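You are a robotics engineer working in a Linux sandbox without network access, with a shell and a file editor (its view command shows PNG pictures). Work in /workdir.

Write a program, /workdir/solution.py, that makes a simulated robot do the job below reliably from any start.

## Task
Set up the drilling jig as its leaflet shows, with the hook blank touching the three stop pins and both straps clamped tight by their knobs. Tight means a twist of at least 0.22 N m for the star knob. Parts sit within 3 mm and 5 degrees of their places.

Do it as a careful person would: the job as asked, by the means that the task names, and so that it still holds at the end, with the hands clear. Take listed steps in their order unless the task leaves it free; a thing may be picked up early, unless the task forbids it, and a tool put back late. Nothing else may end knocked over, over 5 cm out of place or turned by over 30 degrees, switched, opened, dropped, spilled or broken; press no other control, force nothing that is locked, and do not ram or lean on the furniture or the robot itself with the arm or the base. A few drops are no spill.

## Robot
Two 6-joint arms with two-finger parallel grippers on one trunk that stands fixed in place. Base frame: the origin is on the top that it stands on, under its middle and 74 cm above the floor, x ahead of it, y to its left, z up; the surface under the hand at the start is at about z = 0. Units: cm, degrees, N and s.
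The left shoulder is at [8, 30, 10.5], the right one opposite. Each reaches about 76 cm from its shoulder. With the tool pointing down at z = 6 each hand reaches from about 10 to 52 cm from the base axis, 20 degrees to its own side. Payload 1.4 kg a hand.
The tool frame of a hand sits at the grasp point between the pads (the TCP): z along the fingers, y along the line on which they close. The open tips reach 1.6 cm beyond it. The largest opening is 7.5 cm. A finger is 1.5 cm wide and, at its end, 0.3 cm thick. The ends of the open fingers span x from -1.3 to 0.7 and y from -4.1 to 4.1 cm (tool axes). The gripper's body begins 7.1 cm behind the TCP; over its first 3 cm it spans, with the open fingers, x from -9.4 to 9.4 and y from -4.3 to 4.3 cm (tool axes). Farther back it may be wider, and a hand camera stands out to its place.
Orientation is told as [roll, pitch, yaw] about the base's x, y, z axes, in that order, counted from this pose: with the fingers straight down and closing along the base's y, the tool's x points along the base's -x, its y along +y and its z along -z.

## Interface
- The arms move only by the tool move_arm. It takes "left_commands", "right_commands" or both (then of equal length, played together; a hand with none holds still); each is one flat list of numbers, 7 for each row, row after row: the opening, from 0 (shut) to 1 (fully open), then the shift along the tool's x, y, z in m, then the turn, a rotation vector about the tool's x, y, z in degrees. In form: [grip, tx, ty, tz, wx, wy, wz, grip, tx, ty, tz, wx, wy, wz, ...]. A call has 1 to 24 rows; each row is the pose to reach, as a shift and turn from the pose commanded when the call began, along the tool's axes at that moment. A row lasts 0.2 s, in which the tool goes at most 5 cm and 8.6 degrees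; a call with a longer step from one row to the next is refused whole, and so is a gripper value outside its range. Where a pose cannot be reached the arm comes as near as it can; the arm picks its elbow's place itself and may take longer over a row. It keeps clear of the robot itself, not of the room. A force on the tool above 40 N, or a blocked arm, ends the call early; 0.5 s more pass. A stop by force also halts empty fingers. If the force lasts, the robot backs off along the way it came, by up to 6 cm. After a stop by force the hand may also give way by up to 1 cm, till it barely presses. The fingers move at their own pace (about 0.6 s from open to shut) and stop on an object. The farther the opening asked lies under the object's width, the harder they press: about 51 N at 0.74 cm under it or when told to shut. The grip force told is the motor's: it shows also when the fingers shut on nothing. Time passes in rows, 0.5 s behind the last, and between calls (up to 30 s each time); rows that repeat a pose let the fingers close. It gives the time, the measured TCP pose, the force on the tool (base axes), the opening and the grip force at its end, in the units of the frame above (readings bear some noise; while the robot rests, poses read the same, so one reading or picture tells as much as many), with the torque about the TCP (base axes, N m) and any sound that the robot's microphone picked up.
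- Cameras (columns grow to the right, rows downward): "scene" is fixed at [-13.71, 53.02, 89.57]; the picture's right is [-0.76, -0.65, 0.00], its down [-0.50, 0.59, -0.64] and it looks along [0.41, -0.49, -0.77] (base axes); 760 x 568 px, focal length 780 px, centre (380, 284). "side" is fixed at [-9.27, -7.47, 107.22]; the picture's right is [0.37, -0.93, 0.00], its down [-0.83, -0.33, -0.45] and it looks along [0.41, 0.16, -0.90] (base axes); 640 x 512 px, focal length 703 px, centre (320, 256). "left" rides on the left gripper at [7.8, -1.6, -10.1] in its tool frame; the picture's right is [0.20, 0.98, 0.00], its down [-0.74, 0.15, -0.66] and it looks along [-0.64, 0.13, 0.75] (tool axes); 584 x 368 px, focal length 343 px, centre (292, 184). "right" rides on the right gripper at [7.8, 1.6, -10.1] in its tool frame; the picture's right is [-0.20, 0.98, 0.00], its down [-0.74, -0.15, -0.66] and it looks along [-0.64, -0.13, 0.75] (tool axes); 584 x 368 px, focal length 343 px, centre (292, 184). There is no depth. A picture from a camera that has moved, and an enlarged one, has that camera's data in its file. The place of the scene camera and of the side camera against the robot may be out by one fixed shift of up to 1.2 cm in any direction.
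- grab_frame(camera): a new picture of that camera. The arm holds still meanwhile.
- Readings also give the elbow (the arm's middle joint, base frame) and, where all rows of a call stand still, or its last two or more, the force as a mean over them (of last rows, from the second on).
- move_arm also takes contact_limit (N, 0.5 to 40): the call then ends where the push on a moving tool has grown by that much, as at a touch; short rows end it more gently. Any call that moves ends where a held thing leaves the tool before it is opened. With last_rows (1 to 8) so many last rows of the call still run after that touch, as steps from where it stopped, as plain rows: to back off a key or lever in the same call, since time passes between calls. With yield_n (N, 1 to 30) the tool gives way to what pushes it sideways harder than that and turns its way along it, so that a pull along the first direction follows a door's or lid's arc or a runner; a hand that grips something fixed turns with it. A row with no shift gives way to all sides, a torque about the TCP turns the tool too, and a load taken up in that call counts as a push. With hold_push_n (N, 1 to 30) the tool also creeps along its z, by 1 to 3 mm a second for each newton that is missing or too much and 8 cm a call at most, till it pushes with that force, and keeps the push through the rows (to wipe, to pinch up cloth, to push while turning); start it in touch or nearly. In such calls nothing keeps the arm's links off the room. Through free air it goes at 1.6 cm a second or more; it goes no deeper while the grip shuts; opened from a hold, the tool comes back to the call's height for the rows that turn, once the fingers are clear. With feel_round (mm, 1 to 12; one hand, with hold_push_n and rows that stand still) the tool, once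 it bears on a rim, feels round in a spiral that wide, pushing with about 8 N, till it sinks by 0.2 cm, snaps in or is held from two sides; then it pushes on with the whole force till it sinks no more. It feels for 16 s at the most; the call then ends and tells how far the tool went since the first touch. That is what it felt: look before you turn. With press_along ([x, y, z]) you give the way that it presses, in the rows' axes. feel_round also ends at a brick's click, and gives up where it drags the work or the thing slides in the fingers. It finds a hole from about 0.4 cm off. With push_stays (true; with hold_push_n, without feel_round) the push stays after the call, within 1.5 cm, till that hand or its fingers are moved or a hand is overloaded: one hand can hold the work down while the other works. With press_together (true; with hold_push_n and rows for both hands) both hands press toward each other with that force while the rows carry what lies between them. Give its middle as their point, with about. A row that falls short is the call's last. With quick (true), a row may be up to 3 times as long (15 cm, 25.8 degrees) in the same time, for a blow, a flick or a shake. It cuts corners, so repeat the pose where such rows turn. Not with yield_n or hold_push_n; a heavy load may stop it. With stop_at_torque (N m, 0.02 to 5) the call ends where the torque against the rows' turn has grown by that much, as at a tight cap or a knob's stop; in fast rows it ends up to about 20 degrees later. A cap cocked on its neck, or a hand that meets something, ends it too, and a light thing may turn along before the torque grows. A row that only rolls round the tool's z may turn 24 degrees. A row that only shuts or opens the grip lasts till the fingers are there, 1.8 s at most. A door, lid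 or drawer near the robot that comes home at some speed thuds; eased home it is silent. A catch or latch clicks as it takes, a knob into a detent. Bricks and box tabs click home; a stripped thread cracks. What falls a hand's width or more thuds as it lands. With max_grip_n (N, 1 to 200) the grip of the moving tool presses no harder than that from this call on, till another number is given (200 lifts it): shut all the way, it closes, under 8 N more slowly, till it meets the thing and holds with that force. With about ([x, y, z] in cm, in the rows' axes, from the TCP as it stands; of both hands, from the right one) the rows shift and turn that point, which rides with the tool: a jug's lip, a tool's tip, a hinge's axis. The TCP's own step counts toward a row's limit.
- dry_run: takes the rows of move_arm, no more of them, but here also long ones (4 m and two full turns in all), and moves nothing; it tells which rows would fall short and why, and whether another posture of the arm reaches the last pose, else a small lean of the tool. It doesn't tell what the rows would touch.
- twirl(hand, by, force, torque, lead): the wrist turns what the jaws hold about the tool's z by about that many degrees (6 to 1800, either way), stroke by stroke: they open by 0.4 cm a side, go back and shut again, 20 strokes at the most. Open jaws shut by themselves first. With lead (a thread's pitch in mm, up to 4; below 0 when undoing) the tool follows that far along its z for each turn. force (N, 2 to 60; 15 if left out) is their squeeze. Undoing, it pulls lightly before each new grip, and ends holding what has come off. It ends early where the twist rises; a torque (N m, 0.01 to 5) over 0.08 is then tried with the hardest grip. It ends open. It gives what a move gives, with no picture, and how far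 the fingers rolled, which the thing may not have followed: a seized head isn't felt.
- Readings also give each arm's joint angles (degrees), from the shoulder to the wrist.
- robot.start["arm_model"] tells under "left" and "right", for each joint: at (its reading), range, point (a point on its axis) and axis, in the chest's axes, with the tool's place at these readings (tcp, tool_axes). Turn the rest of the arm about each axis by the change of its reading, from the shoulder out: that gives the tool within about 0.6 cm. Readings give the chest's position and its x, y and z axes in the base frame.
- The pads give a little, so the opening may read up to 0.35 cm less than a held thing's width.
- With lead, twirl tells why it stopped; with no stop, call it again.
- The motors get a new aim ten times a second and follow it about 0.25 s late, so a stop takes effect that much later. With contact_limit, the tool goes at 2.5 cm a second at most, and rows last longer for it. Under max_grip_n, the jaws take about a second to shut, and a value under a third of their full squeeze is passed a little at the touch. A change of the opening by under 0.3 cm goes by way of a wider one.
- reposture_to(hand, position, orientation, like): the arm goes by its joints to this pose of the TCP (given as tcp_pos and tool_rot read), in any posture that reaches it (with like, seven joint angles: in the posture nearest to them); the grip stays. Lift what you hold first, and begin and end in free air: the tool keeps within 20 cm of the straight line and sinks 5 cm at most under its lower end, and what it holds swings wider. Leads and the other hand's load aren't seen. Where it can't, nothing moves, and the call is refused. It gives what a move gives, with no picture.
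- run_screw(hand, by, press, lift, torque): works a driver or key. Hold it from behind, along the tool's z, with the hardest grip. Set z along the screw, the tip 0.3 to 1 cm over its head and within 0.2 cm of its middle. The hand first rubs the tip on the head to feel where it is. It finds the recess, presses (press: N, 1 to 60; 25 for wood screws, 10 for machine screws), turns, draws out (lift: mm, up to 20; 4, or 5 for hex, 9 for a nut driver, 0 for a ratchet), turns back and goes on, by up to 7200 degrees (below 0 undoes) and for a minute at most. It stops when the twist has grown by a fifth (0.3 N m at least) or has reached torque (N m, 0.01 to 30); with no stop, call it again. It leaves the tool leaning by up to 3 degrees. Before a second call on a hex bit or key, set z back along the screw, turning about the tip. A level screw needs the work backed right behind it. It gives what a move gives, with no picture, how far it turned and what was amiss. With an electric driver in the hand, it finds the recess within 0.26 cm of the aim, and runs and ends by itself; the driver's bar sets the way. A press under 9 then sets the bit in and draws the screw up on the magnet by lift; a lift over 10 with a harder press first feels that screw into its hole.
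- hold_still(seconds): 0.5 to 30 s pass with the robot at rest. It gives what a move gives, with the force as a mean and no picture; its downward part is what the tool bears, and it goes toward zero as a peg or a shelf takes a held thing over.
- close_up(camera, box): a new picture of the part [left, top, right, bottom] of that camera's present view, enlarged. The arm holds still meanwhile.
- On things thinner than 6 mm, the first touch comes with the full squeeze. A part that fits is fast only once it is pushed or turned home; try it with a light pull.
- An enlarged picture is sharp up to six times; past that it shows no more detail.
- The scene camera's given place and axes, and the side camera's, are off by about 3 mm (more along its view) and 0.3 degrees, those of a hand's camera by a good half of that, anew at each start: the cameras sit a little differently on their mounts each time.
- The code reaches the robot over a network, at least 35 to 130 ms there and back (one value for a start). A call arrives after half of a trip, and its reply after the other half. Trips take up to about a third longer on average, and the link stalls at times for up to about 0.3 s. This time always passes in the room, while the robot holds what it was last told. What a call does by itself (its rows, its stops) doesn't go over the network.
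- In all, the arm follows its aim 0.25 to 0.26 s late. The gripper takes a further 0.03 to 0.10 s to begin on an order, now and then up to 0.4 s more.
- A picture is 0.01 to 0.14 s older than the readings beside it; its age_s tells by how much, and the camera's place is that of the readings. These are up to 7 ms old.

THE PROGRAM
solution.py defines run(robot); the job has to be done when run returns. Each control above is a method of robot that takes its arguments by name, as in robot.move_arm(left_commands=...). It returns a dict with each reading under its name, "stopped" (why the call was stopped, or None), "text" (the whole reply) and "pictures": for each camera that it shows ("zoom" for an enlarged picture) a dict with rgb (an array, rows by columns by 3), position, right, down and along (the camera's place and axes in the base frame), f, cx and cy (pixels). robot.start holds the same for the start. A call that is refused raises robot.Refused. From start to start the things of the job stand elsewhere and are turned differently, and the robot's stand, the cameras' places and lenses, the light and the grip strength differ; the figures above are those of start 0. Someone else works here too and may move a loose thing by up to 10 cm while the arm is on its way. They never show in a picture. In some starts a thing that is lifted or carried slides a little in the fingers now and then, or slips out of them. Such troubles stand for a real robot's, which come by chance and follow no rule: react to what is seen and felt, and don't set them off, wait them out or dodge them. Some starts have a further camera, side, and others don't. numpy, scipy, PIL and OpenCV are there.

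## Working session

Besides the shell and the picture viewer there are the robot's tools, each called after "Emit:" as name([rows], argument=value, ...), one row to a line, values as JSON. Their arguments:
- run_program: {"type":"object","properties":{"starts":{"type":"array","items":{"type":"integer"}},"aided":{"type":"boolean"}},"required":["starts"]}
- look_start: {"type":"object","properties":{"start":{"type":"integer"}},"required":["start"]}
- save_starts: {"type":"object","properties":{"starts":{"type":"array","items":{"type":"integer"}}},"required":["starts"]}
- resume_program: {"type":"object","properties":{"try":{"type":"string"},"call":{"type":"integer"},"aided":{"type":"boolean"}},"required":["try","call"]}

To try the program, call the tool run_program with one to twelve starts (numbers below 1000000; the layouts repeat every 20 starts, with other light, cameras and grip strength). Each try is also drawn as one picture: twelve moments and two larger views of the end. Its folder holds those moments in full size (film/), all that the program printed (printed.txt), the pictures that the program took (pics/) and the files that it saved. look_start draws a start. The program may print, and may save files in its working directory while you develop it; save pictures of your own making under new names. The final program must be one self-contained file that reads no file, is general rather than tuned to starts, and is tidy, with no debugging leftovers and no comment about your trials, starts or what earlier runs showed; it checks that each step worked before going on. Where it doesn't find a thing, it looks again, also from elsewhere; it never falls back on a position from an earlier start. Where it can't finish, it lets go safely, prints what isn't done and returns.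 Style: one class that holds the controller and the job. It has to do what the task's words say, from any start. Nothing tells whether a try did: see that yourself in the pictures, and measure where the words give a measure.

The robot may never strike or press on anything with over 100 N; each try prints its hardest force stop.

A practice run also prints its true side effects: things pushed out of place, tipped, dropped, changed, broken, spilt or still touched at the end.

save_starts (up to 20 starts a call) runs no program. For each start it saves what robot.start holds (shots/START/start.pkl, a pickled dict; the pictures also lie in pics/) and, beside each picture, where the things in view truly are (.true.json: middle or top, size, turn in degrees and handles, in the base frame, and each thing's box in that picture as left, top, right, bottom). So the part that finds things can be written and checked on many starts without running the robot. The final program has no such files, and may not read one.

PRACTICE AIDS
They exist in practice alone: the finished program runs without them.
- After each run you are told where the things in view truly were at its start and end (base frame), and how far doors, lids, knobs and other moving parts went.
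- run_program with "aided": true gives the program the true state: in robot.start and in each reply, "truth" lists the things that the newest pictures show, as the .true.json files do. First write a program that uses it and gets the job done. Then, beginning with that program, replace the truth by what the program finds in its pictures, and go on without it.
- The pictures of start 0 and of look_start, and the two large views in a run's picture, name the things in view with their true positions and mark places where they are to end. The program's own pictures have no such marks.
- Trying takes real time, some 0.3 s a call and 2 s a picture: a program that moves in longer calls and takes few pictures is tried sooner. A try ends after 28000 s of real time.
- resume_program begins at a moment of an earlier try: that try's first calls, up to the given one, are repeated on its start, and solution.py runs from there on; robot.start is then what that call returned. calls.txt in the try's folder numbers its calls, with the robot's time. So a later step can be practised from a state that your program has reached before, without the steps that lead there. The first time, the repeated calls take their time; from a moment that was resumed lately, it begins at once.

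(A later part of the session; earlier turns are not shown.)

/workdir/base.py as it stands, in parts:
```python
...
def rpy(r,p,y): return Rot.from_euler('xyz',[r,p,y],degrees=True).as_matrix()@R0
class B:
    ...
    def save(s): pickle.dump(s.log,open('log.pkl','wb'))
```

```bash
cd /workdir; d=$(ls -d runs/* | tail -1); cat $d/printed.txt; ls $d/pics | wc -l
```

```text
left -> [39.62, 29.67, 15.06] [-0.5, 0.3, 0.2] F [0.4, -0.2, -0.6] [0.02, -0.03, 0.04] w 7.49 None [] t 1.0 1.4
t: 1.0
left_tcp_pos: [39.62, 29.67, 15.06]
left_tool_rot: [-0.5, 0.3, 0.2]
left_wrist_force: [0.4, -0.2, -0.6]
left_wrist_torque: [0.02, -0.03, 0.04]
left_grip_width: 7.49
left_finger_force: 0.0
left_joint angles: [0.3, 25.6, 0.0, 67.2, 87.5, 89.5, 0.4]
left_elbow: [19.48, 29.75, 34.16]
left hand out of reach, approached as far as the arm can: row 2 (row 2: joint 4 at its end (1 is at the shoulder); short by 1.7 cm and 0.0 degrees)
right_tcp_pos: [39.78, -29.51, 12.02]
right_tool_rot: [0.4, 1.5, 0.1]
right_wrist_force: [-0.2, 0.8, -0.3]
right_wrist_torque: [0.03, 0.0, -0.01]
right_grip_width: 7.51
right_finger_force: 0.1
right_joint angles: [0.5, 26.2, 0.0, 73.6, 81.7, 89.6, 0.5]
right_elbow: [19.92, -29.93, 34.16]
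left joints allow a turn about the tool's z of: [120.0, -120.0]
chest position: [0.0, 0.02, 10.51]
chest axes: [[1.0, 0.0, 0.0], [0.0, 1.0, 0.0], [0.0, 0.0, 1.0]]
dict_keys(['stopped', 'text', 't', 'left_tcp_pos', 'left_tool_rot', 'left_wrist_force', 'left_wrist_torque', 'left_grip_width', 'left_finger_force', 'left_joint angles', 'left_elbow', 'left hand out of reach, approached as far as the arm can', 'right_tcp_pos', 'right_tool_rot', 'right_wrist_force', 'right_wrist_torque', 'right_grip_width', 'right_finger_force', 'right_joint angles', 'right_elbow', "left joints allow a turn about the tool's z of", 'chest position', 'chest axes', 'truth', 'pictures'])
taken dict_keys(['stopped', 'text', 'taken', 'truth', 'pictures'])
left -> [30.4, 30.06, 16.2] [0.0, 0.3, -0.1] F [3.0, -1.1, 2.2] [-0.04, 0.01, 0.03] w 7.49 None [] t 2.5 1.6
left -> [25.84, 27.79, 11.97] [0.0, 0.3, -0.3] F [4.3, 1.4, 1.9] [-0.03, 0.07, -0.04] w 7.49 None [] t 3.8 1.6
left -> [32.01, 13.0, 16.85] [-0.8, -0.5, -0.1] F [-1.8, 2.1, -2.3] [-0.07, 0.03, -0.01] w 7.49 None [] t 5.9 2.2
left -> [30.03, 4.28, 13.72] [0.5, 0.4, 0.0] F [-2.9, 3.0, -1.7] [-0.04, 0.05, -0.06] w 7.49 None [] t 7.4 1.9
left -> [30.17, 3.89, 14.15] [0.5, -0.1, -44.4] F [-4.0, 5.2, -3.6] [0.0, -0.06, 0.02] w 7.49 None [] t 9.3 2.6
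left -> [30.11, 4.0, 13.44] [-0.4, 0.6, -90.1] F [4.3, -4.3, 2.0] [0.04, -0.03, 0.02] w 7.49 None [] t 11.3 2.0
left -> [30.05, 4.04, 13.8] [0.0, 0.2, -90.0] F [-1.9, 3.0, -3.1] [0.0, -0.04, -0.02] w 7.49 None [] t 12.2 0.9
left -> [29.82, 3.85, 14.27] [-0.4, -0.2, -0.7] F [2.0, -3.6, 2.3] [0.03, 0.06, -0.04] w 7.49 None [] t 15.3 3.8
left -> [29.82, 3.86, 14.26] [-0.4, -0.2, -0.7] F [2.8, -2.8, 1.5] [0.05, 0.04, 0.0] w 7.49 None [] t 16.2 0.9
left -> [29.9, 3.93, 14.26] [-0.4, -0.2, -0.5] F [-0.6, 0.2, -0.6] [0.0, -0.02, 0.01] w 7.49 None [] t 17.0 1.2
left -> [30.01, 3.96, 14.3] [-0.5, -0.3, -0.4] F [-2.0, 0.7, -1.4] [0.01, 0.01, 0.0] w 7.49 None [] t 17.8 1.6
left -> [30.1, 4.03, 14.31] [-0.5, -0.3, -0.3] F [-2.7, 1.4, -0.8] [0.02, 0.0, 0.03] w 7.49 None [] t 18.6 0.8
left -> [30.24, 3.9, 14.51] [-0.8, -0.7, -0.3] F [-2.3, 1.9, -2.0] [0.02, -0.05, 0.05] w 7.49 None [] t 19.4 0.7
left -> [30.24, 3.9, 14.51] [-0.9, -0.7, -0.3] F [-3.7, 2.1, -2.1] [0.03, -0.02, 0.02] w 7.49 None [] t 20.3 0.9
left -> [30.24, 3.9, 14.51] [-0.9, -0.7, -0.2] F [-1.4, 1.6, -2.0] [-0.01, -0.01, 0.02] w 7.49 None [] t 21.1 0.9
left -> [30.21, 3.87, 14.63] [-0.9, -0.7, -0.3] F [-2.4, 1.6, -2.8] [0.0, -0.04, 0.01] w 7.49 None [] t 21.9 0.9
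left -> [30.22, 3.85, 14.63] [-1.0, -0.8, -0.3] F [0.8, -0.1, 0.7] [0.01, -0.02, 0.03] w 7.49 None [] t 22.7 0.9
left -> [30.18, 3.85, 14.61] [-0.9, -0.7, -0.3] F [1.8, -2.0, 1.1] [0.05, 0.01, 0.02] w 7.49 None [] t 23.5 1.6
left -> [30.1, 3.9, 14.49] [-0.7, -0.6, -0.4] F [2.3, -2.5, 0.4] [0.04, -0.01, 0.01] w 7.49 None [] t 24.5 1.1
left -> [29.99, 3.92, 14.35] [-0.6, -0.3, -0.4] F [2.8, -2.2, 1.5] [0.02, -0.04, -0.05] w 7.49 None [] t 25.3 0.9
left -> [30.0, 3.92, 14.34] [-0.6, -0.3, -0.4] F [1.4, -1.9, 0.5] [0.08, 0.02, 0.0] w 7.49 None [] t 26.1 0.9
left -> [30.0, 3.99, 14.29] [-0.5, -0.2, -0.4] F [3.8, -1.9, 1.8] [-0.01, 0.02, -0.03] w 7.49 None [] t 26.9 0.8
left -> [29.84, 4.07, 14.29] [-0.4, -0.2, -0.4] F [2.0, -2.6, -0.1] [-0.01, -0.02, -0.04] w 7.49 None [] t 27.7 1.0
left -> [29.85, 4.22, 14.3] [-0.4, -0.1, -0.3] F [2.8, -2.5, 1.7] [0.0, -0.01, 0.02] w 7.49 None [] t 28.5 0.9
left -> [29.84, 4.29, 14.21] [-0.3, -0.1, -0.3] F [2.6, -3.2, 1.6] [0.02, -0.01, 0.02] w 7.49 None [] t 29.3 1.7
left -> [29.83, 4.33, 14.24] [-0.3, -0.1, -0.2] F [2.5, -3.7, 1.3] [0.04, 0.02, 0.04] w 7.49 None [] t 30.1 0.9
left -> [29.8, 4.31, 14.23] [-0.3, -0.1, -0.3] F [0.8, -2.4, 0.5] [0.01, -0.02, 0.0] w 7.49 None [] t 30.9 0.9
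left -> [29.73, 4.24, 14.28] [-0.3, -0.1, -0.4] F [2.0, -1.1, -0.9] [0.0, 0.01, -0.04] w 7.49 None [] t 31.8 1.0
left -> [29.77, 4.27, 14.28] [-0.3, -0.1, -0.3] F [-0.2, 1.4, -0.3] [-0.01, 0.01, 0.01] w 7.49 None [] t 32.5 0.9
left -> [29.74, 4.22, 14.28] [-0.3, -0.1, -0.4] F [-1.4, 1.4, -1.8] [0.0, 0.0, 0.02] w 7.49 None [] t 33.4 0.9
left -> [29.79, 4.07, 14.46] [-0.6, -0.4, -0.4] F [0.9, -0.2, -0.6] [0.0, -0.01, -0.05] w 7.49 None [] t 34.2 0.9
left -> [29.83, 4.04, 14.51] [-0.7, -0.5, -0.4] F [-2.0, 2.8, -1.7] [0.0, -0.03, -0.03] w 7.49 None [] t 35.0 1.6
left -> [29.79, 4.01, 14.62] [-0.7, -0.5, -0.4] F [-2.1, 2.8, -1.8] [-0.01, -0.04, -0.02] w 7.49 None [] t 35.8 0.8
left -> [29.82, 4.01, 14.74] [-0.8, -0.6, -0.4] F [-1.8, 2.6, -2.0] [-0.03, 0.01, -0.02] w 7.49 None [] t 36.6 0.9
left -> [29.87, 3.99, 14.96] [-0.9, -0.7, -0.4] F [-4.8, 5.3, -3.4] [-0.01, -0.05, -0.01] w 7.49 None [] t 37.4 0.7
left -> [29.87, 3.97, 15.04] [-1.0, -0.8, -0.4] F [-2.9, 2.8, -2.3] [-0.04, -0.05, -0.01] w 7.49 None [] t 38.2 0.8
left -> [29.82, 4.02, 15.06] [-0.9, -0.7, -0.4] F [-2.7, 1.9, -2.3] [-0.04, -0.05, 0.03] w 7.49 None [] t 39.0 0.8
left -> [29.85, 3.97, 15.26] [-1.0, -0.8, -0.4] F [-2.8, 4.1, -2.3] [0.01, -0.03, -0.03] w 7.49 None [] t 39.8 0.8
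left -> [29.86, 3.97, 15.26] [-1.0, -0.8, -0.4] F [-1.2, 1.9, -1.2] [0.0, -0.02, -0.03] w 7.49 None [] t 40.6 1.6
left -> [29.86, 3.97, 15.26] [-1.0, -0.8, -0.4] F [-2.2, 2.1, -1.0] [-0.01, 0.0, -0.02] w 7.49 None [] t 41.5 0.9
left -> [29.87, 3.96, 15.26] [-1.0, -0.8, -0.4] F [-0.7, 1.6, 0.2] [0.04, -0.02, -0.02] w 7.49 None [] t 42.3 1.0
left -> [29.85, 3.95, 15.11] [-1.0, -0.8, -0.4] F [0.5, -0.5, 0.3] [0.0, 0.01, 0.01] w 7.49 None [] t 43.1 0.9
left -> [29.89, 3.9, 15.06] [-1.1, -0.9, -0.4] F [0.3, -0.1, 1.3] [0.06, -0.01, -0.02] w 7.49 None [] t 44.0 0.9
left -> [29.9, 3.84, 14.95] [-1.1, -0.9, -0.4] F [2.0, -0.5, 3.0] [0.0, 0.02, 0.0] w 7.49 None [] t 44.8 0.8
left -> [27.62, 18.92, 17.91] [-0.2, -0.6, 0.1] F [1.6, -1.5, 1.7] [0.05, -0.03, 0.04] w 7.49 None [] t 46.5 2.0
right -> [39.52, -26.68, 14.58] [0.4, 1.0, 0.3] F [-1.2, -0.5, -2.4] [-0.01, -0.14, 0.03] w 7.51 None [] t 47.6 1.2
right -> [32.61, -21.78, 12.17] [0.0, 0.3, -0.3] F [4.3, 0.5, 1.6] [0.01, 0.03, 0.03] w 7.51 None [] t 49.1 1.4
right -> [33.88, -10.82, 15.94] [0.7, -0.8, -0.2] F [-6.0, -5.2, -4.1] [0.05, -0.03, 0.05] w 7.51 None [] t 50.9 1.8
right -> [34.62, -9.03, 15.34] [0.8, -1.1, -0.1] F [-6.6, -5.3, -4.8] [0.07, -0.1, 0.08] w 7.51 None [] t 51.8 1.0
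right -> [35.08, -8.11, 14.97] [0.9, -1.5, 3.3] F [-3.2, -2.5, -2.1] [0.05, -0.04, -0.05] w 7.51 None [] t 52.8 1.2
right -> [35.23, -7.68, 14.9] [1.0, -1.9, 7.0] F [-5.4, -4.0, -3.7] [0.05, -0.11, -0.03] w 7.51 None [] t 53.7 1.2
42
```

```bash
cd /workdir; python3 -c "
import pickle
L=pickle.load(open('runs/003_start0/log.pkl','rb'))
for e in L[-16:]:
    if e[0]=='move':
        print([l for l in e[4]['text'].split('\n') if 'reach' in l or l.startswith(e[1]+'_joint') or 'short' in l])
from PIL import Image
G=[e for e in L if e[0]=='grab']
print(len(G))
W=Image.new('RGB',(584*3,368*4))
for i,e in enumerate(G[:12]):
    W.paste(Image.fromarray(e[4]['pictures'][e[1]]['rgb']),((i%3)*584,(i//3)*368))
W.save('tmp/a.png')
print(G[0][4]['text'],G[0][4]['taken'], G[0][4]['truth'])
"
```

```text
['left_joint angles: [42.7, 25.0, 0.0, 68.2, 85.3, 89.8, 42.3]']
['left_joint angles: [23.1, 2.9, 0.0, 89.2, 87.3, 90.1, 23.2]', 'left hand out of reach, approached as far as the arm can: row 6 (row 6: joint 4 at its end (1 is at the shoulder); short by 2.0 cm and 0.0 degrees)']
['right_joint angles: [4.8, 26.1, 0.0, 67.7, 87.1, 89.5, 4.5]', 'right hand out of reach, approached as far as the arm can: row 2 (row 2: joint 4 at its end (1 is at the shoulder); short by 1.5 cm and 0.0 degrees)']
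['right_joint angles: [14.8, 10.9, 0.0, 93.5, 75.9, 89.9, 15.1]']
['right_joint angles: [30.6, 23.3, 0.0, 68.4, 87.3, 89.8, 30.8]', 'right hand out of reach, approached as far as the arm can: row 5 (row 5: joint 4 at its end (1 is at the shoulder); short by 1.6 cm and 0.0 degrees)']
['right_joint angles: [32.4, 26.8, 0.0, 64.6, 87.3, 89.9, 32.5]', 'right hand out of reach, approached as far as the arm can: row 1 (row 1: joint 4 at its end (1 is at the shoulder); short by 1.0 cm and 0.0 degrees)']
['right_joint angles: [33.5, 28.9, 0.0, 62.2, 87.1, 90.0, 30.2]', 'right hand out of reach, approached as far as the arm can: row 1 (row 1: joint 4 at its end (1 is at the shoulder); short by 1.2 cm and 4.0 degrees)']
['right_joint angles: [34.2, 29.9, 0.0, 60.9, 87.1, 90.0, 27.2]', 'right hand out of reach, approached as far as the arm can: row 1 (row 1: joint 4 at its end (1 is at the shoulder); short by 0.7 cm and 4.0 degrees)']
17
taken  [{'name': 'stop pin', 'centre': [26.0, 22.5, 3.5], 'size': [1.0, 1.0, 4.5], 'yaw': -90.0, 'tilt': 0, 'foot_top_z': [1.2, 5.7]}, {'name': 'stop pin', 'centre': [26.0, 28.0, 3.5], 'size': [1.0, 1.0, 4.5], 'yaw': -90.0, 'tilt': 0, 'foot_top_z': [1.2, 5.7]}, {'name': 'stop pin', 'centre': [26.0, 33.5, 3.5], 'size': [1.0, 1.0, 4.5], 'yaw': -90.0, 'tilt': 0, 'foot_top_z': [1.2, 5.7]}, {'name': 'hook blank', 'centre': [34.5, 30.5, 2.2], 'size': [18.0, 5.5, 1.9], 'yaw': -87.0, 'tilt': 0, 'foot_top_z': [1.2, 3.1]}, {'name': 'drilling template', 'centre': [44.5, 30.5, 2.5], 'size': [17.0, 5.8, 0.6], 'yaw': -90.0, 'tilt': 0, 'foot_top_z': [2.2, 2.8]}, {'name': 'small drill bush', 'centre': [43.7, -13.4, 2.2], 'size': [1.8, 1.8, 1.9], 'yaw': -9.0, 'tilt': 0, 'foot_top_z': [1.2, 3.1]}, {'name': 'large drill bush', 'centre': [17.8, 5.2, 1.0], 'size': [2.3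, 2.3, 1.9], 'yaw': -83.0, 'tilt': 0, 'foot_top_z': [0.0, 1.9]}, {'name': 'heel block', 'centre': [46.7, -20.4, 2.5], 'size': [5.1, 7.6, 2.5], 'yaw': -56.0, 'tilt': 0, 'foot_top_z': [1.2, 3.7]}, {'name': 'clamp strap', 'centre': [31.8, -19.5, 2.7], 'size': [2.2, 12.0, 1.0], 'yaw': 0.0, 'tilt': 0, 'foot_top_z': [2.2, 3.2]}, {'name': 'heel block', 'centre': [49.7, -30.7, 2.5], 'size': [5.1, 7.6, 2.5], 'yaw': -140.0, 'tilt': 0, 'foot_top_z': [1.2, 3.7]}, {'name': 'clamp strap', 'centre': [38.6, -19.5, 2.7], 'size': [2.2, 12.0, 1.0], 'yaw': 0.0, 'tilt': 0, 'foot_top_z': [2.2, 3.2]}, {'name': 'star knob', 'centre': [28.5, -31.5, 3.3], 'size': [3.8, 3.8, 2.5], 'yaw': -90.0, 'tilt': 0, 'foot_top_z': [2.0, 4.5]}, {'name': 'star knob', 'centre': [37.5, -31.5, 3.3], 'size': [3.8, 3.8, 2.5], 'yaw': -90.0, 'tilt': 0, 'foot_top_z': [2.0, 4.5]}, {'name': 'jig plate', 'centre': [34.7, 4.0, 4.4], 'size': [24.0, 20.5, 6.3], 'yaw': -90.0, 'tilt': 0, 'foot_top_z': [1.2, 7.5]}, {'name': 'drilling jig project board', 'centre': [47.0, 4.0, 1.4], 'size': [86.0, 52.0, 2.7], 'yaw': -90.0, 'tilt': 0, 'foot_top_z': [0.0, 2.7]}, {'name': 'drilling jig leaflet', 'centre': [63.2, 4.0, 14.5], 'size': [42.0, 19.3, 26.5], 'yaw': -90.0, 'tilt': 0, 'foot_top_z': [1.2, 27.7]}]
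```

View /workdir/tmp/a.png

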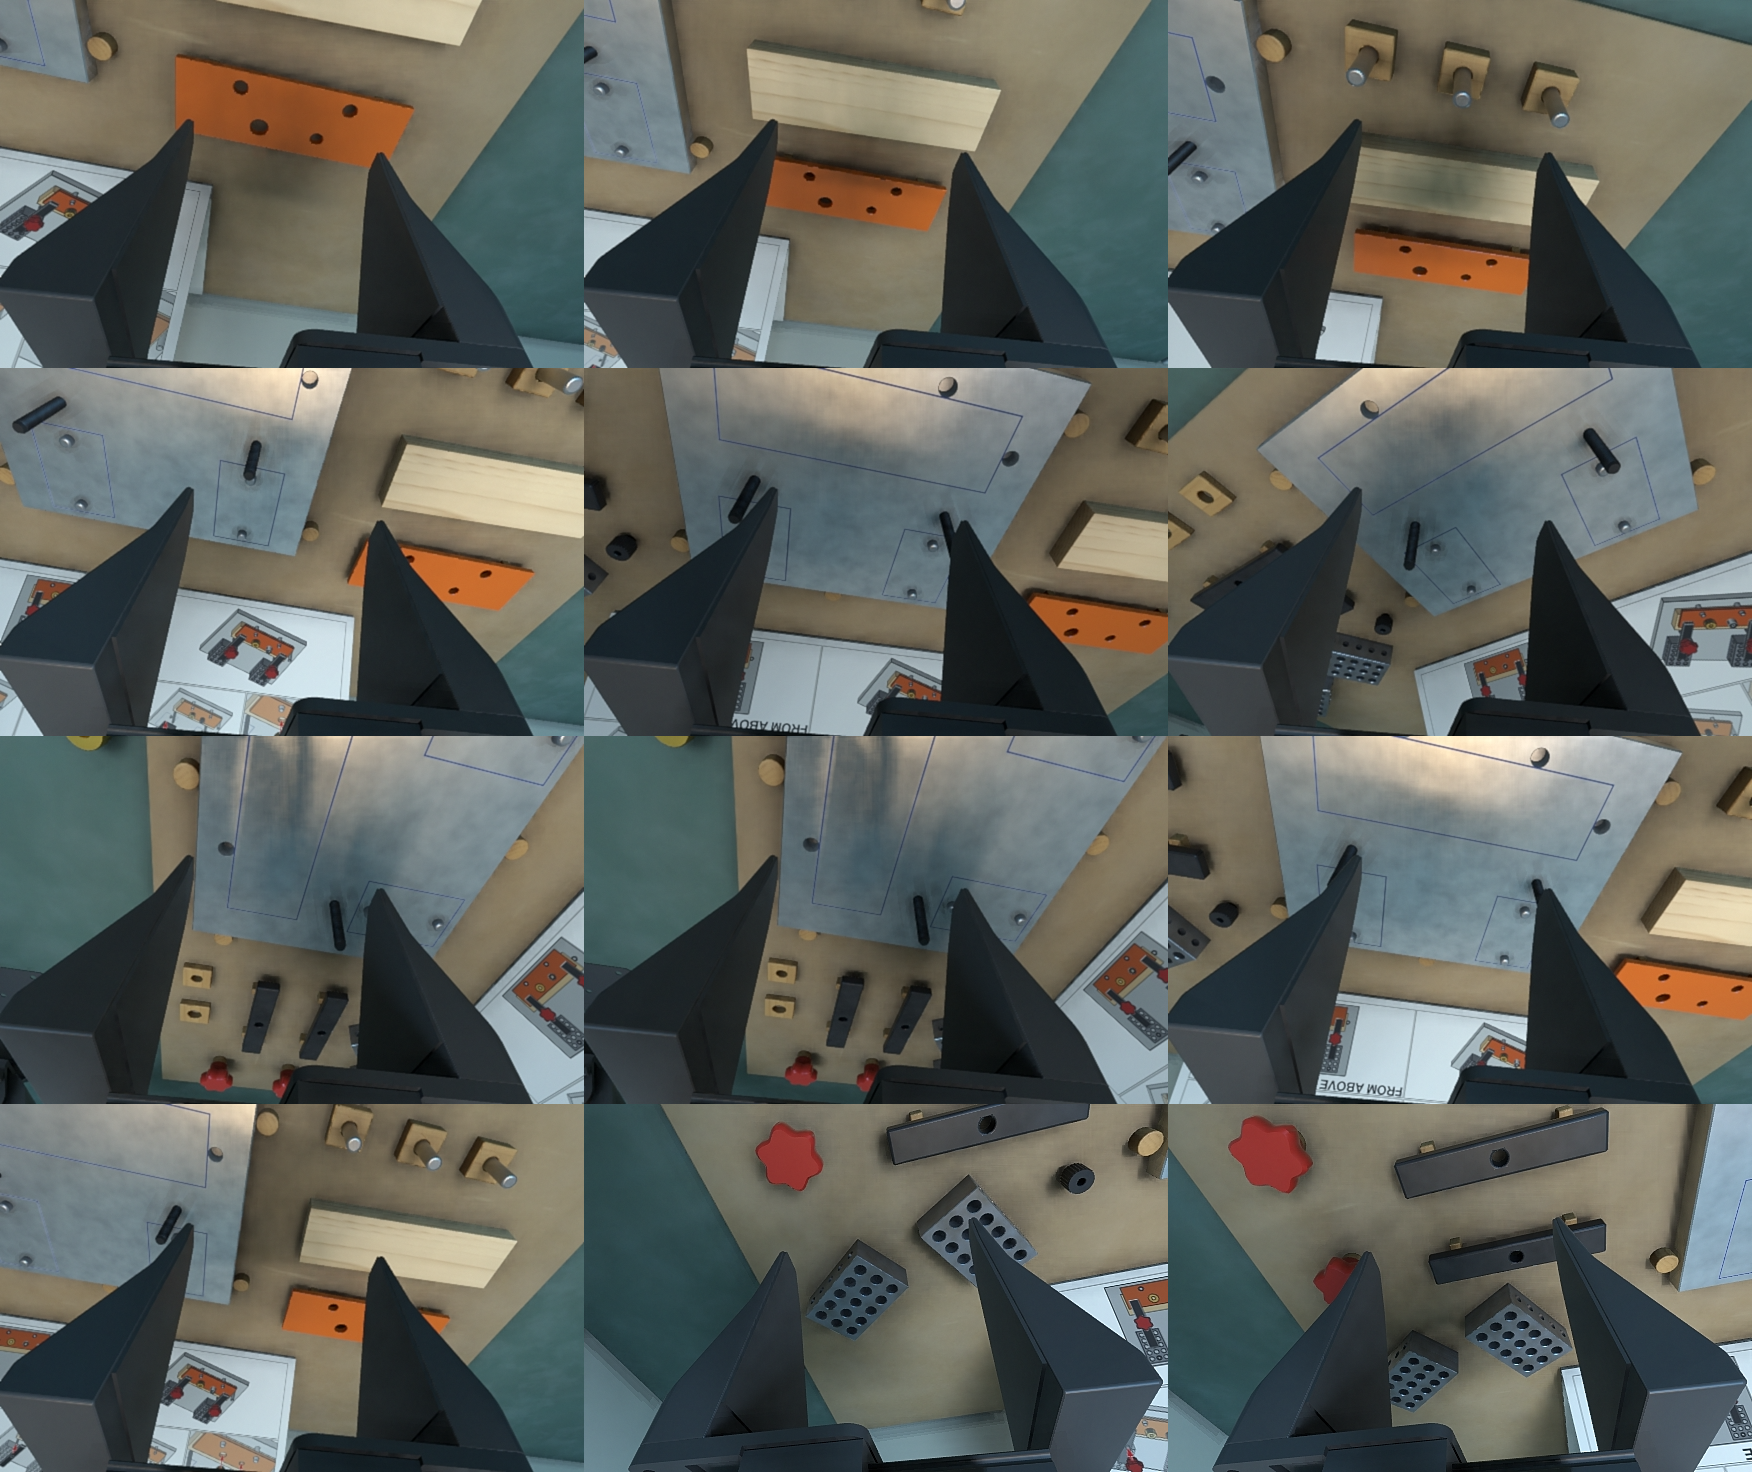

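```bash
cd /workdir; cat > kin0.py <<'EOF'
import pickle, numpy as np
from base import *
from scipy.optimize import least_squares
st=pickle.load(open('shots/0/start.pkl','rb'))
def mk(st,h):
    m=st['arm_model'][h]; return m
def fk(m,q):
    R=np.eye(3); t=np.zeros(3)
    for i in range(7):
        a=np.array(m['axis'][i]); 
        if not a.any(): continue
        a=a/np.linalg.norm(a)
        Ri=Rot.from_rotvec(a*np.radians(q[i]-m['at'][i])).as_matrix(); p=np.array(m['point'][i])
        t=t+R@(p-Ri@p); R=R@Ri
    return R@np.array(m['tcp'])+t+[0,0,10.5], R@np.array(m['tool_axes']).T
if __name__=='__main__':
    L=pickle.load(open('runs/003_start0/log.pkl','rb'))
    for e in [e for e in L if e[0]=='move'][:9]+[e for e in L if e[0]=='move'][-6:]:
        h=e[1]; r=e[4]; p,R=fk(mk(st,h),r[h+'_joint angles'])
        print(h,np.round(p-r[h+'_tcp_pos'],2),np.round(Rot.from_matrix(R@rpy(*r[h+'_tool_rot']).T).as_rotvec(degrees=True),2))
    for h in ['left','right']:
        m=mk(st,h)
        for q in ([0,0,0,90,0,90,0],[0,0,0,90,90,90,0]):
            p,R=fk(m,q); print(h,q,p.round(2),R.round(3).tolist())
        # joint points at canonical
        q=[0,0,0,90,90,90,0]
        R=np.eye(3); t=np.zeros(3)
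        for i in range(7):
            a=np.array(m['axis'][i]); 
            if not a.any(): continue
            p=np.array(m['point'][i]); print(i,(R@p+t+[0,0,10.5]).round(2),(R@a).round(3))
            Ri=Rot.from_rotvec(a/np.linalg.norm(a)*np.radians(q[i]-m['at'][i])).as_matrix()
            t=t+R@(p-Ri@p); R=R@Ri
    m=mk(st,'right'); idx=[0,1,3,4,5,6]; rg=np.array(m['range'])[idx]
    def ik(P,Rt):
        def f(x):
            q=np.zeros(7); q[idx]=x; p,R=fk(m,q); return np.r_[p-P,Rot.from_matrix(R@Rt.T).as_rotvec(degrees=True)]
        s=least_squares(f,np.array(m['at'])[idx],bounds=(rg[:,0]+1,rg[:,1]-1)); return s.cost<1e-3,s.x
    for tilt in (0,10,20,30):
      for z in (2,4,6,8,10,12,14,16,20):
        lo,hi=25,70
        if not ik([6+lo,-30,z],rpy(0,-tilt,0))[0]: print(tilt,z,'none');continue
        for _ in range(7):
            mid=(lo+hi)/2
            if ik([6+mid,-30,z],rpy(0,-tilt,0))[0]: lo=mid
            else: hi=mid
        print('tilt',tilt,'z',z,'rmax %.1f'%lo,ik([6+lo,-30,z],rpy(0,-tilt,0))[1].round())
EOF
python3 kin0.py
```

```text
left [ 0.02 -0.01  0.04] [ 0.01  0.01 -0.1 ]
left [ 0.01 -0.04 -0.01] [ 0.    0.01 -0.1 ]
left [-0.01  0.03  0.02] [0.03 0.01 0.1 ]
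left [-0.06  0.02 -0.  ] [0.03 0.13 0.  ]
left [-0.04  0.02  0.03] [0.05 0.05 0.01]
left [ 0.02 -0.01  0.03] [-0.08 -0.08  0.  ]
left [ 0.01 -0.01 -0.02] [-0.04  0.04  0.  ]
left [ 0.   -0.04  0.02] [-0.05 -0.01  0.  ]
left [ 0.   -0.    0.01] [-0.07 -0.03  0.  ]
right [ 0.02 -0.02  0.04] [ 0.03 -0.06 -0.  ]
right [ 0.01  0.03 -0.03] [ 0.02  0.02 -0.  ]
right [-0.   -0.01 -0.  ] [-0.01  0.05 -0.01]
right [-0.03  0.01  0.02] [-0.02  0.06 -0.01]
right [-0.01  0.    0.04] [ 0.01 -0.05 -0.02]
right [ 0.01 -0.02 -0.01] [-0.04  0.03 -0.02]
left [0, 0, 0, 90, 0, 90, 0] [56.54 30.01 38.5 ] [[-0.0, -0.0, 1.0], [-0.0, 1.0, 0.0], [-1.0, -0.0, -0.0]]
left [0, 0, 0, 90, 90, 90, 0] [28.1  30.01 18.87] [[-1.0, -0.0, -0.0], [-0.0, 1.0, 0.0], [0.0, 0.0, -1.0]]
0 [ 6.   30.    6.41] [ 0.  0. -1.]
1 [ 8.   29.99 10.5 ] [-0.  1.  0.]
3 [ 8.01 30.   36.9 ] [-0.  1.  0.]
4 [32.51 30.   42.91] [-0.  1.  0.]
5 [36.45 30.   35.51] [ 1.  0. -0.]
6 [32.5  30.   31.97] [ 0. -0.  1.]
right [0, 0, 0, 90, 0, 90, 0] [ 56.52 -30.    38.5 ] [[-0.0, -0.0, 1.0], [-0.0, 1.0, 0.0], [-1.0, 0.0, -0.0]]
right [0, 0, 0, 90, 90, 90, 0] [ 28.11 -30.    18.88] [[-1.0, 0.0, -0.0], [0.0, 1.0, 0.0], [0.0, 0.0, -1.0]]
0 [  6.   -30.     6.41] [0. 0. 1.]
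1 [  8.  -30.   10.5] [0. 1. 0.]
3 [  8.  -30.   36.9] [0. 1. 0.]
4 [ 32.5 -30.   42.9] [ 0.  1. -0.]
5 [ 36.46 -30.    35.5 ] [-1.  0. -0.]
6 [ 32.51 -30.    31.97] [-0.  0. -1.]
tilt 0 z 2 rmax 46.4 [ 0. 66. 28. 87. 90.  0.]
tilt 0 z 4 rmax 45.4 [ 0. 60. 33. 87. 90.  0.]
tilt 0 z 6 rmax 44.0 [ 0. 55. 40. 86. 90.  0.]
tilt 0 z 8 rmax 42.6 [ 0. 50. 44. 86. 90.  0.]
tilt 0 z 10 rmax 40.8 [ 0. 44. 49. 87. 90.  0.]
tilt 0 z 12 rmax 38.4 [ 0. 37. 56. 86. 90.  0.]
tilt 0 z 14 rmax 35.5 [ 0. 30. 63. 87. 90.  0.]
tilt 0 z 16 rmax 31.3 [ 0. 20. 73. 87. 90.  0.]
0 20 none
tilt 10 z 2 rmax 50.7 [ 0. 66. 26. 78. 90.  0.]
tilt 10 z 4 rmax 50.0 [ 0. 64. 26. 81. 90.  0.]
tilt 10 z 6 rmax 49.3 [ 0. 62. 24. 84. 90.  0.]
tilt 10 z 8 rmax 48.2 [ 0. 58. 27. 85. 90.  0.]
tilt 10 z 10 rmax 47.1 [ 0. 55. 28. 87. 90.  0.]
tilt 10 z 12 rmax 45.4 [ 0. 49. 36. 86. 90.  0.]
tilt 10 z 14 rmax 43.6 [ 0. 43. 40. 86. 90.  0.]
tilt 10 z 16 rmax 41.5 [ 0. 37. 45. 87. 90.  0.]
tilt 10 z 20 rmax 33.8 [ 0. 18. 65. 87. 90.  0.]
tilt 20 z 2 rmax 55.2 [ 0. 70. 19. 71. 90.  0.]
tilt 20 z 4 rmax 54.5 [ 0. 67. 20. 73. 90.  0.]
tilt 20 z 6 rmax 53.8 [ 0. 66. 17. 77. 90.  0.]
tilt 20 z 8 rmax 52.8 [ 0. 60. 24. 76. 90.  0.]
tilt 20 z 10 rmax 51.7 [ 0. 57. 25. 78. 90.  0.]
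tilt 20 z 12 rmax 50.7 [ 0. 55. 25. 81. 90.  0.]
tilt 20 z 14 rmax 49.6 [ 0. 54. 21. 85. 90.  0.]
tilt 20 z 16 rmax 48.2 [ 0. 51. 23. 87. 90.  0.]
tilt 20 z 20 rmax 44.0 [ 0. 37. 36. 86. 90.  0.]
tilt 30 z 2 rmax 59.5 [ 0. 68. 26. 57. 90.  0.]
tilt 30 z 4 rmax 59.1 [ 0. 70. 17. 63. 90.  0.]
tilt 30 z 6 rmax 58.4 [ 0. 69. 14. 67. 90.  0.]
tilt 30 z 8 rmax 57.3 [ 0. 61. 24. 64. 90.  0.]
tilt 30 z 10 rmax 56.6 [ 0. 63. 17. 70. 90.  0.]
tilt 30 z 12 rmax 55.6 [ 0. 59. 19. 72. 90.  0.]
tilt 30 z 14 rmax 54.5 [ 0. 59. 14. 77. 90.  0.]
tilt 30 z 16 rmax 53.1 [ 0. 53. 21. 76. 90.  0.]
tilt 30 z 20 rmax 50.3 [ 0. 51. 14. 85. 90.  0.]
```

```bash
cd /workdir; python3 -c "
from PIL import Image
W=Image.new('RGB',(570*4,426*3))
for i,s in enumerate([4,5,6,7,12,13,14,15,16,17,18,19]):
    W.paste(Image.open(f'shots/{s}/pics/000_scene.png').resize((570,426),Image.LANCZOS),((i%4)*570,(i//4)*426))
W.save('tmp/a.png')
"
```

```text
(no output)
```

View /workdir/tmp/a.png

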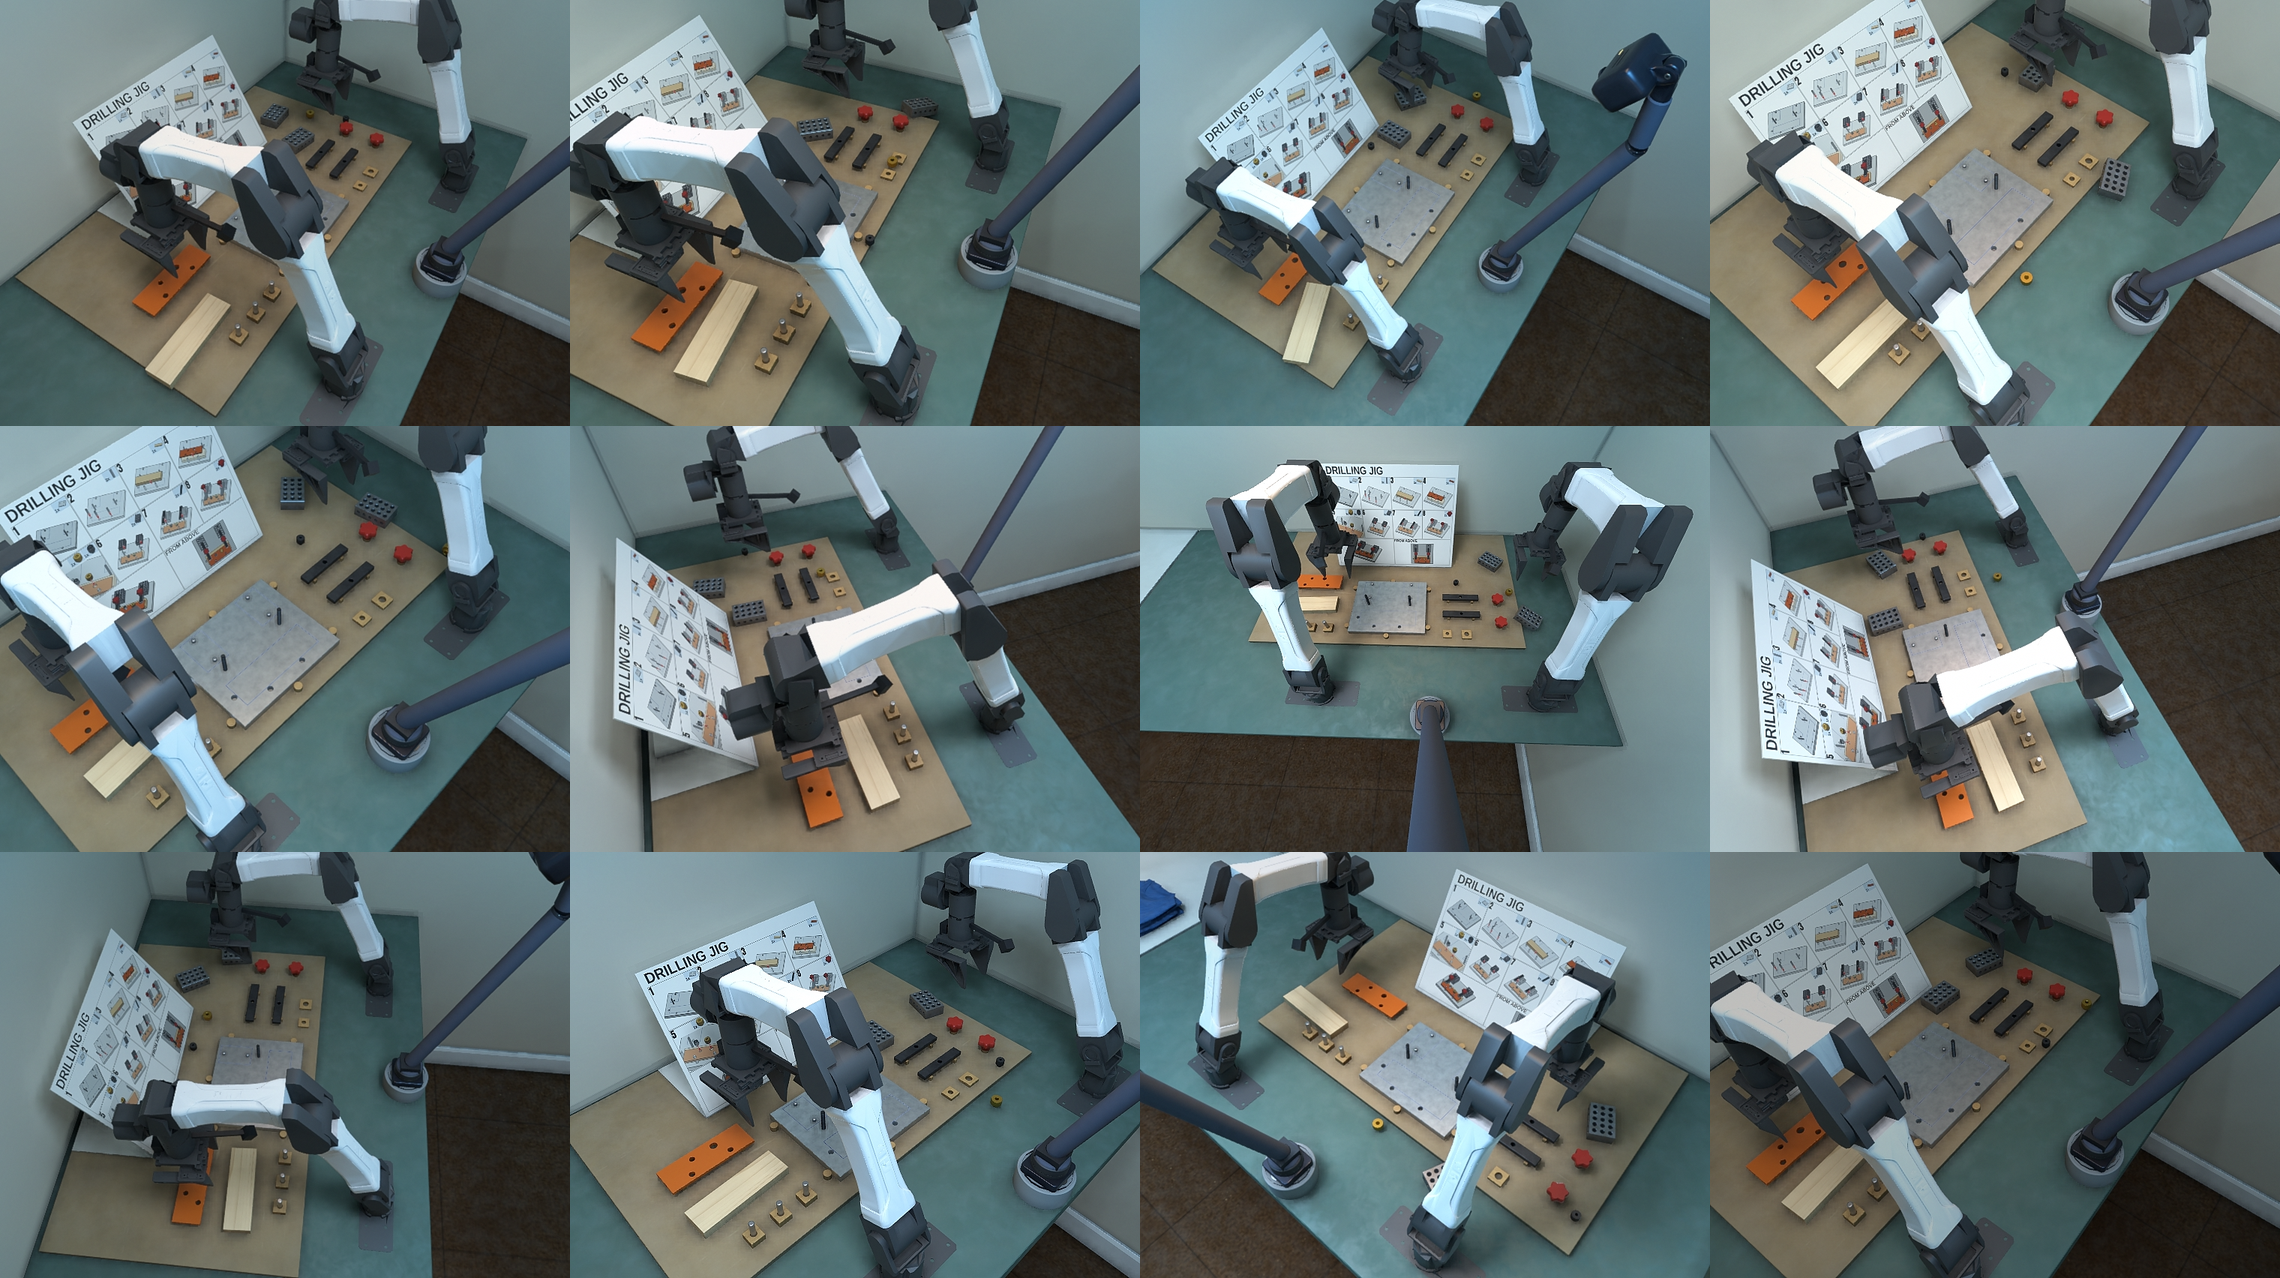

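```bash
cd /workdir; cat > base.py <<'EOF'
import pickle, time
import numpy as np
from scipy.spatial.transform import Rotation as Rot
from PIL import Image
R0=np.diag([-1.,1.,-1.])
def rpy(r,p,y): return Rot.from_euler('xyz',[r,p,y],degrees=True).as_matrix()@R0
def rv(w): return Rot.from_rotvec(w,degrees=True).as_matrix()
def lg(R): return Rot.from_matrix(R).as_rotvec(degrees=True)
BY={'left':30.,'right':-30.}
def ik(h,P,R):
    x,z=R[:,0],R[:,2]
    C=P-4.4*x-16.63*z
    a=np.arctan2(C[1]-BY[h],C[0]-6); u=np.array([np.cos(a),np.sin(a),0]); n=np.array([-u[1],u[0],0])
    a6=np.cross(z,n); a6/=np.linalg.norm(a6); d=np.cross(n,a6)
    Wp=C-7.4*d-[6,BY[h],10.5]; r=Wp@u-2; v=Wp[2]; L=np.hypot(r,v); l1,l2=26.4,np.hypot(24.5,6)
    if L>l1+l2-0.05: return None
    q2=np.degrees(np.arctan2(r,v)-np.arccos((l1*l1+L*L-l2*l2)/(2*l1*L)))
    q4=np.degrees(np.pi-np.arccos((l1*l1+l2*l2-L*L)/(2*l1*l2))+np.arctan2(6,24.5))
    q5=180+np.degrees(np.arctan2(-a6[2],a6@u))-q2-q4
    s=1 if h=='right' else -1
    q6=90-s*np.degrees(np.arcsin(z@n))
    q7=np.degrees(np.arctan2(-x@np.cross(z,a6),-x@a6))*s
    return np.array([s*np.degrees(a),q2,q4,q5,q6,q7])
def ok(h,P,R,m=2):
    q=ik(h,P,R)
    return q is not None and q[2]>18+m and q[2]<175-m and abs(q[3])<88-m and abs(q[5])<118-m and -88+m<q[1]<118
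def lean(h,P,R):
    u=np.array([P[0]-6,P[1]-BY[h],0]); u/=np.linalg.norm(u); n=np.array([-u[1],u[0],0])
    for t in range(0,60):
        R2=rv(-n*t)@R
        if ok(h,P,R2): return R2
    raise ValueError(('unreachable',P))
class B:
    def __init__(s,robot):
        s.r=robot; s.last=robot.start; s.grip={'left':1.,'right':1.}; s.log=[]; s.verbose=True
    def pose(s,h): return np.array(s.last[h+'_tcp_pos']), rpy(*s.last[h+'_tool_rot'])
    def send(s,h,rows,**kw):
        t=time.time()
        r=s.r.move_arm(**{h+'_commands':[float(x) for x in rows]},**kw); s.last=r
        s.log.append(('move',h,rows,kw,{k:v for k,v in r.items()}))
        if s.verbose: print(h,'->',r[h+'_tcp_pos'],r[h+'_tool_rot'],'F',r[h+'_wrist_force'],r[h+'_wrist_torque'],'w',r[h+'_grip_width'],r['stopped'],'t',r['t'],[l for l in r['text'].split('\n') if 'reach' in l])
        return r
    def rel(s,h,d,w=(0,0,0),n=None,hold=0,**kw):
        p,R=s.pose(h); d=R.T@np.array(d,float); w=R.T@np.array(w,float)
        n=n or int(max(1,np.ceil(np.linalg.norm(d)/3),np.ceil(np.linalg.norm(w)/8)))
        rows=[]
        for i in range(1,n+1+hold):
            k=min(1,i/n); rows+=[s.grip[h],*(d*k/100),*(w*k)]
        return s.send(h,rows,**kw)
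    def go(s,h,P,R,**kw):
        p,R1=s.pose(h); P=np.array(P,float); w=lg(R@R1.T)
        n=int(max(1,np.ceil(np.linalg.norm(P-p)/2.5),np.ceil(np.linalg.norm(w)/6)))
        if n>24:
            s.go(h,(p+P)/2,rv(w/2)@R1); return s.go(h,P,R,**kw)
        rows=[]
        for i in range(1,n+1):
            Pi=p+(P-p)*i/n; Ri=lean(h,Pi,rv(w*i/n)@R1)
            rows+=[s.grip[h],*(R1.T@(Pi-p)/100),*lg(R1.T@Ri)]
        return s.send(h,rows,**kw)
    def grab(s,c,tag=''):
        r=s.r.grab_frame(camera=c); s.log.append(('grab',c,tag,dict(s.last,pictures=None),r)); return r
    def zoom(s,c,box,tag=''):
        r=s.r.close_up(camera=c,box=[int(b) for b in box]); s.log.append(('zoom',c,tag,dict(s.last,pictures=None),r)); return r
    def save(s): pickle.dump(s.log,open('log.pkl','wb'))
def proj(p,X):
    d=np.asarray(X,float)-p['position']; z=d@p['along']
    return np.stack([p['cx']+p['f']*(d@p['right'])/z,p['cy']+p['f']*(d@p['down'])/z],-1)
EOF
python3 -c "
from base import *
L=pickle.load(open('runs/003_start0/log.pkl','rb'))
for e in [e for e in L if e[0]=='move'][:9]+[e for e in L if e[0]=='move'][-6:]:
    h=e[1]; r=e[4]; print(h,ik(h,np.array(r[h+'_tcp_pos']),rpy(*r[h+'_tool_rot'])).round(1),r[h+'_joint angles'])
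"
cat base.py > solution.py; cat >> solution.py <<'EOF'
def run(robot):
    b=B(robot)
    def zat(c,p,X,half,tag):
        u,v=proj(p,X); H,W=p['rgb'].shape[:2]; hw=half*p['f']/((np.array(X)-p['position'])@p['along']); hh=hw*H/W
        u=np.clip(u,hw,W-hw); v=np.clip(v,hh,H-hh)
        b.zoom(c,[u-hw,v-hh,u+hw,v+hh],tag)
    try:
        b.go('left',[25,50,14],rpy(0,0,45)); b.go('right',[22,-55,14],rpy(0,0,-55))
        for c in ('scene','side'):
            p=b.grab(c)['pictures'][c]
            for tag,X,half in [('plate',[34.7,4,2.7],18),('p1',[29,10,2.7],9),('p2',[29,-2,2.7],9),('p3',[40,10,2.7],9),('p4',[40,-2,2.7],9),('tmpl',[44.5,30.5,2.7],11),('pins',[26,28,3],9),('straps',[35,-19.5,2.7],10),('knobs',[33,-31.5,3],9),('blocks',[48,-25,3],11),('hold',[24,-20,2],9),('lb',[17.8,5.2,1],8)]:
                zat(c,p,X,half,tag)
        def look(h,P,R,things=()):
            b.go(h,P,R); p=b.grab(h)['pictures'][h]
            for tag,X,half in things: zat(h,p,X,half,tag)
        look('left',[42,30,12],rpy(0,0,0),[('tmpl',[44.5,30.5,2.7],11)])
        look('left',[44,33,10],rpy(0,0,-80),[('tmpl',[44.5,30.5,2.7],11)])
        look('left',[28,28,12],rpy(0,0,0))
        look('left',[22,28,9],rpy(0,-15,0),[('pin',[26,28,3.5],5)])
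        look('left',[22,28,12],rpy(0,0,0))
        look('left',[28,8,12],rpy(0,0,0))
        look('left',[26,8,7],rpy(0,0,0),[('hole',[26.5,8,2.7],4)])
        look('left',[29,8,11],rpy(0,0,-40))
        look('left',[34,11,11],rpy(0,0,-40),[('stud',[37,11,4],6)])
        look('left',[34,11,11],rpy(0,0,30))
        look('left',[38,11,11],rpy(0,0,0),[('peg',[40,11,3],6)])
        look('left',[34,11,11],rpy(0,0,-100))
        look('left',[18,9,10],rpy(0,0,-70))
        look('left',[18,9,5],rpy(0,-10,-70),[('lb',[17.8,5.2,1],4)])
        look('left',[18,12,12],rpy(0,0,-70))
        b.go('left',[25,50,14],rpy(0,0,45))
        look('right',[28,-31,12],rpy(0,0,0))
        look('right',[25,-31.5,7],rpy(0,-15,0),[('knob',[28.5,-31.5,3.3],5)])
        look('right',[31,-20,9],rpy(0,0,0),[('strap',[31.8,-19.5,2.7],8)])
        look('right',[32,-22,8],rpy(0,0,80),[('strap',[31.8,-19.5,2.7],8)])
        look('right',[45,-22,9],rpy(0,0,30),[('block',[46.7,-20.4,2.7],7)])
        look('right',[41,-15,7],rpy(0,0,30),[('sb',[43.7,-13.4,2.2],3.5)])
        look('right',[36,-15,12],rpy(0,0,30))
        look('right',[28,0,12],rpy(0,0,40))
        look('right',[32,-3,11],rpy(0,0,0))
        look('right',[33,-3,11],rpy(0,0,90))
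        look('right',[25,-20,10],rpy(0,0,0))
        for g in (0.5,0.2,0.0):
            b.grip['right']=g; b.rel('right',[0,0,0],hold=3); b.grab('right'); b.zoom('right',[195,90,390,213])
    finally: b.save()
EOF
```

```text
left [ 0.3 25.5 67.4 87.4 89.5  0.5] [0.3, 25.6, 0.0, 67.2, 87.5, 89.5, 0.4]
left [-0.1  4.2 91.9 84.2 90.  -0.2] [0.0, 4.2, 0.0, 91.9, 84.2, 90.0, -0.2]
left [  5.2  -6.  111.5  74.8  90.    4.9] [5.2, -6.0, 0.0, 111.5, 74.8, 90.0, 5.0]
left [29.  17.2 74.7 87.3 89.5 28.9] [29.0, 17.2, 0.0, 74.7, 87.4, 89.5, 28.9]
left [42.2 26.1 69.6 84.9 90.1 42.2] [42.2, 26.1, 0.0, 69.6, 85.0, 90.1, 42.2]
left [47.1 30.  62.8 87.2 90.5  2.7] [47.1, 29.9, 0.0, 62.8, 87.1, 90.5, 2.7]
left [ 51.6  27.3  68.6  84.9  90.1 -38.5] [51.6, 27.3, 0.0, 68.6, 84.8, 90.0, -38.5]
left [ 51.7  26.7  68.6  84.9  90.1 -38.3] [51.7, 26.7, 0.0, 68.5, 84.9, 90.1, -38.3]
left [42.8 25.7 68.9 85.  89.8 42.1] [42.8, 25.6, 0.0, 69.0, 84.9, 89.8, 42.1]
right [ 4.8 26.1 67.8 87.1 89.5  4.5] [4.8, 26.1, 0.0, 67.7, 87.1, 89.5, 4.5]
right [14.8 10.9 93.5 76.  89.9 15.1] [14.8, 10.9, 0.0, 93.5, 75.9, 89.9, 15.1]
right [30.6 23.3 68.4 87.3 89.8 30.8] [30.6, 23.3, 0.0, 68.4, 87.3, 89.8, 30.8]
right [32.4 26.8 64.7 87.2 89.9 32.5] [32.4, 26.8, 0.0, 64.6, 87.3, 89.9, 32.5]
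right [33.5 29.  62.2 87.1 90.  30.2] [33.5, 28.9, 0.0, 62.2, 87.1, 90.0, 30.2]
right [34.2 29.9 60.9 87.1 90.  27.2] [34.2, 29.9, 0.0, 60.9, 87.1, 90.0, 27.2]
```

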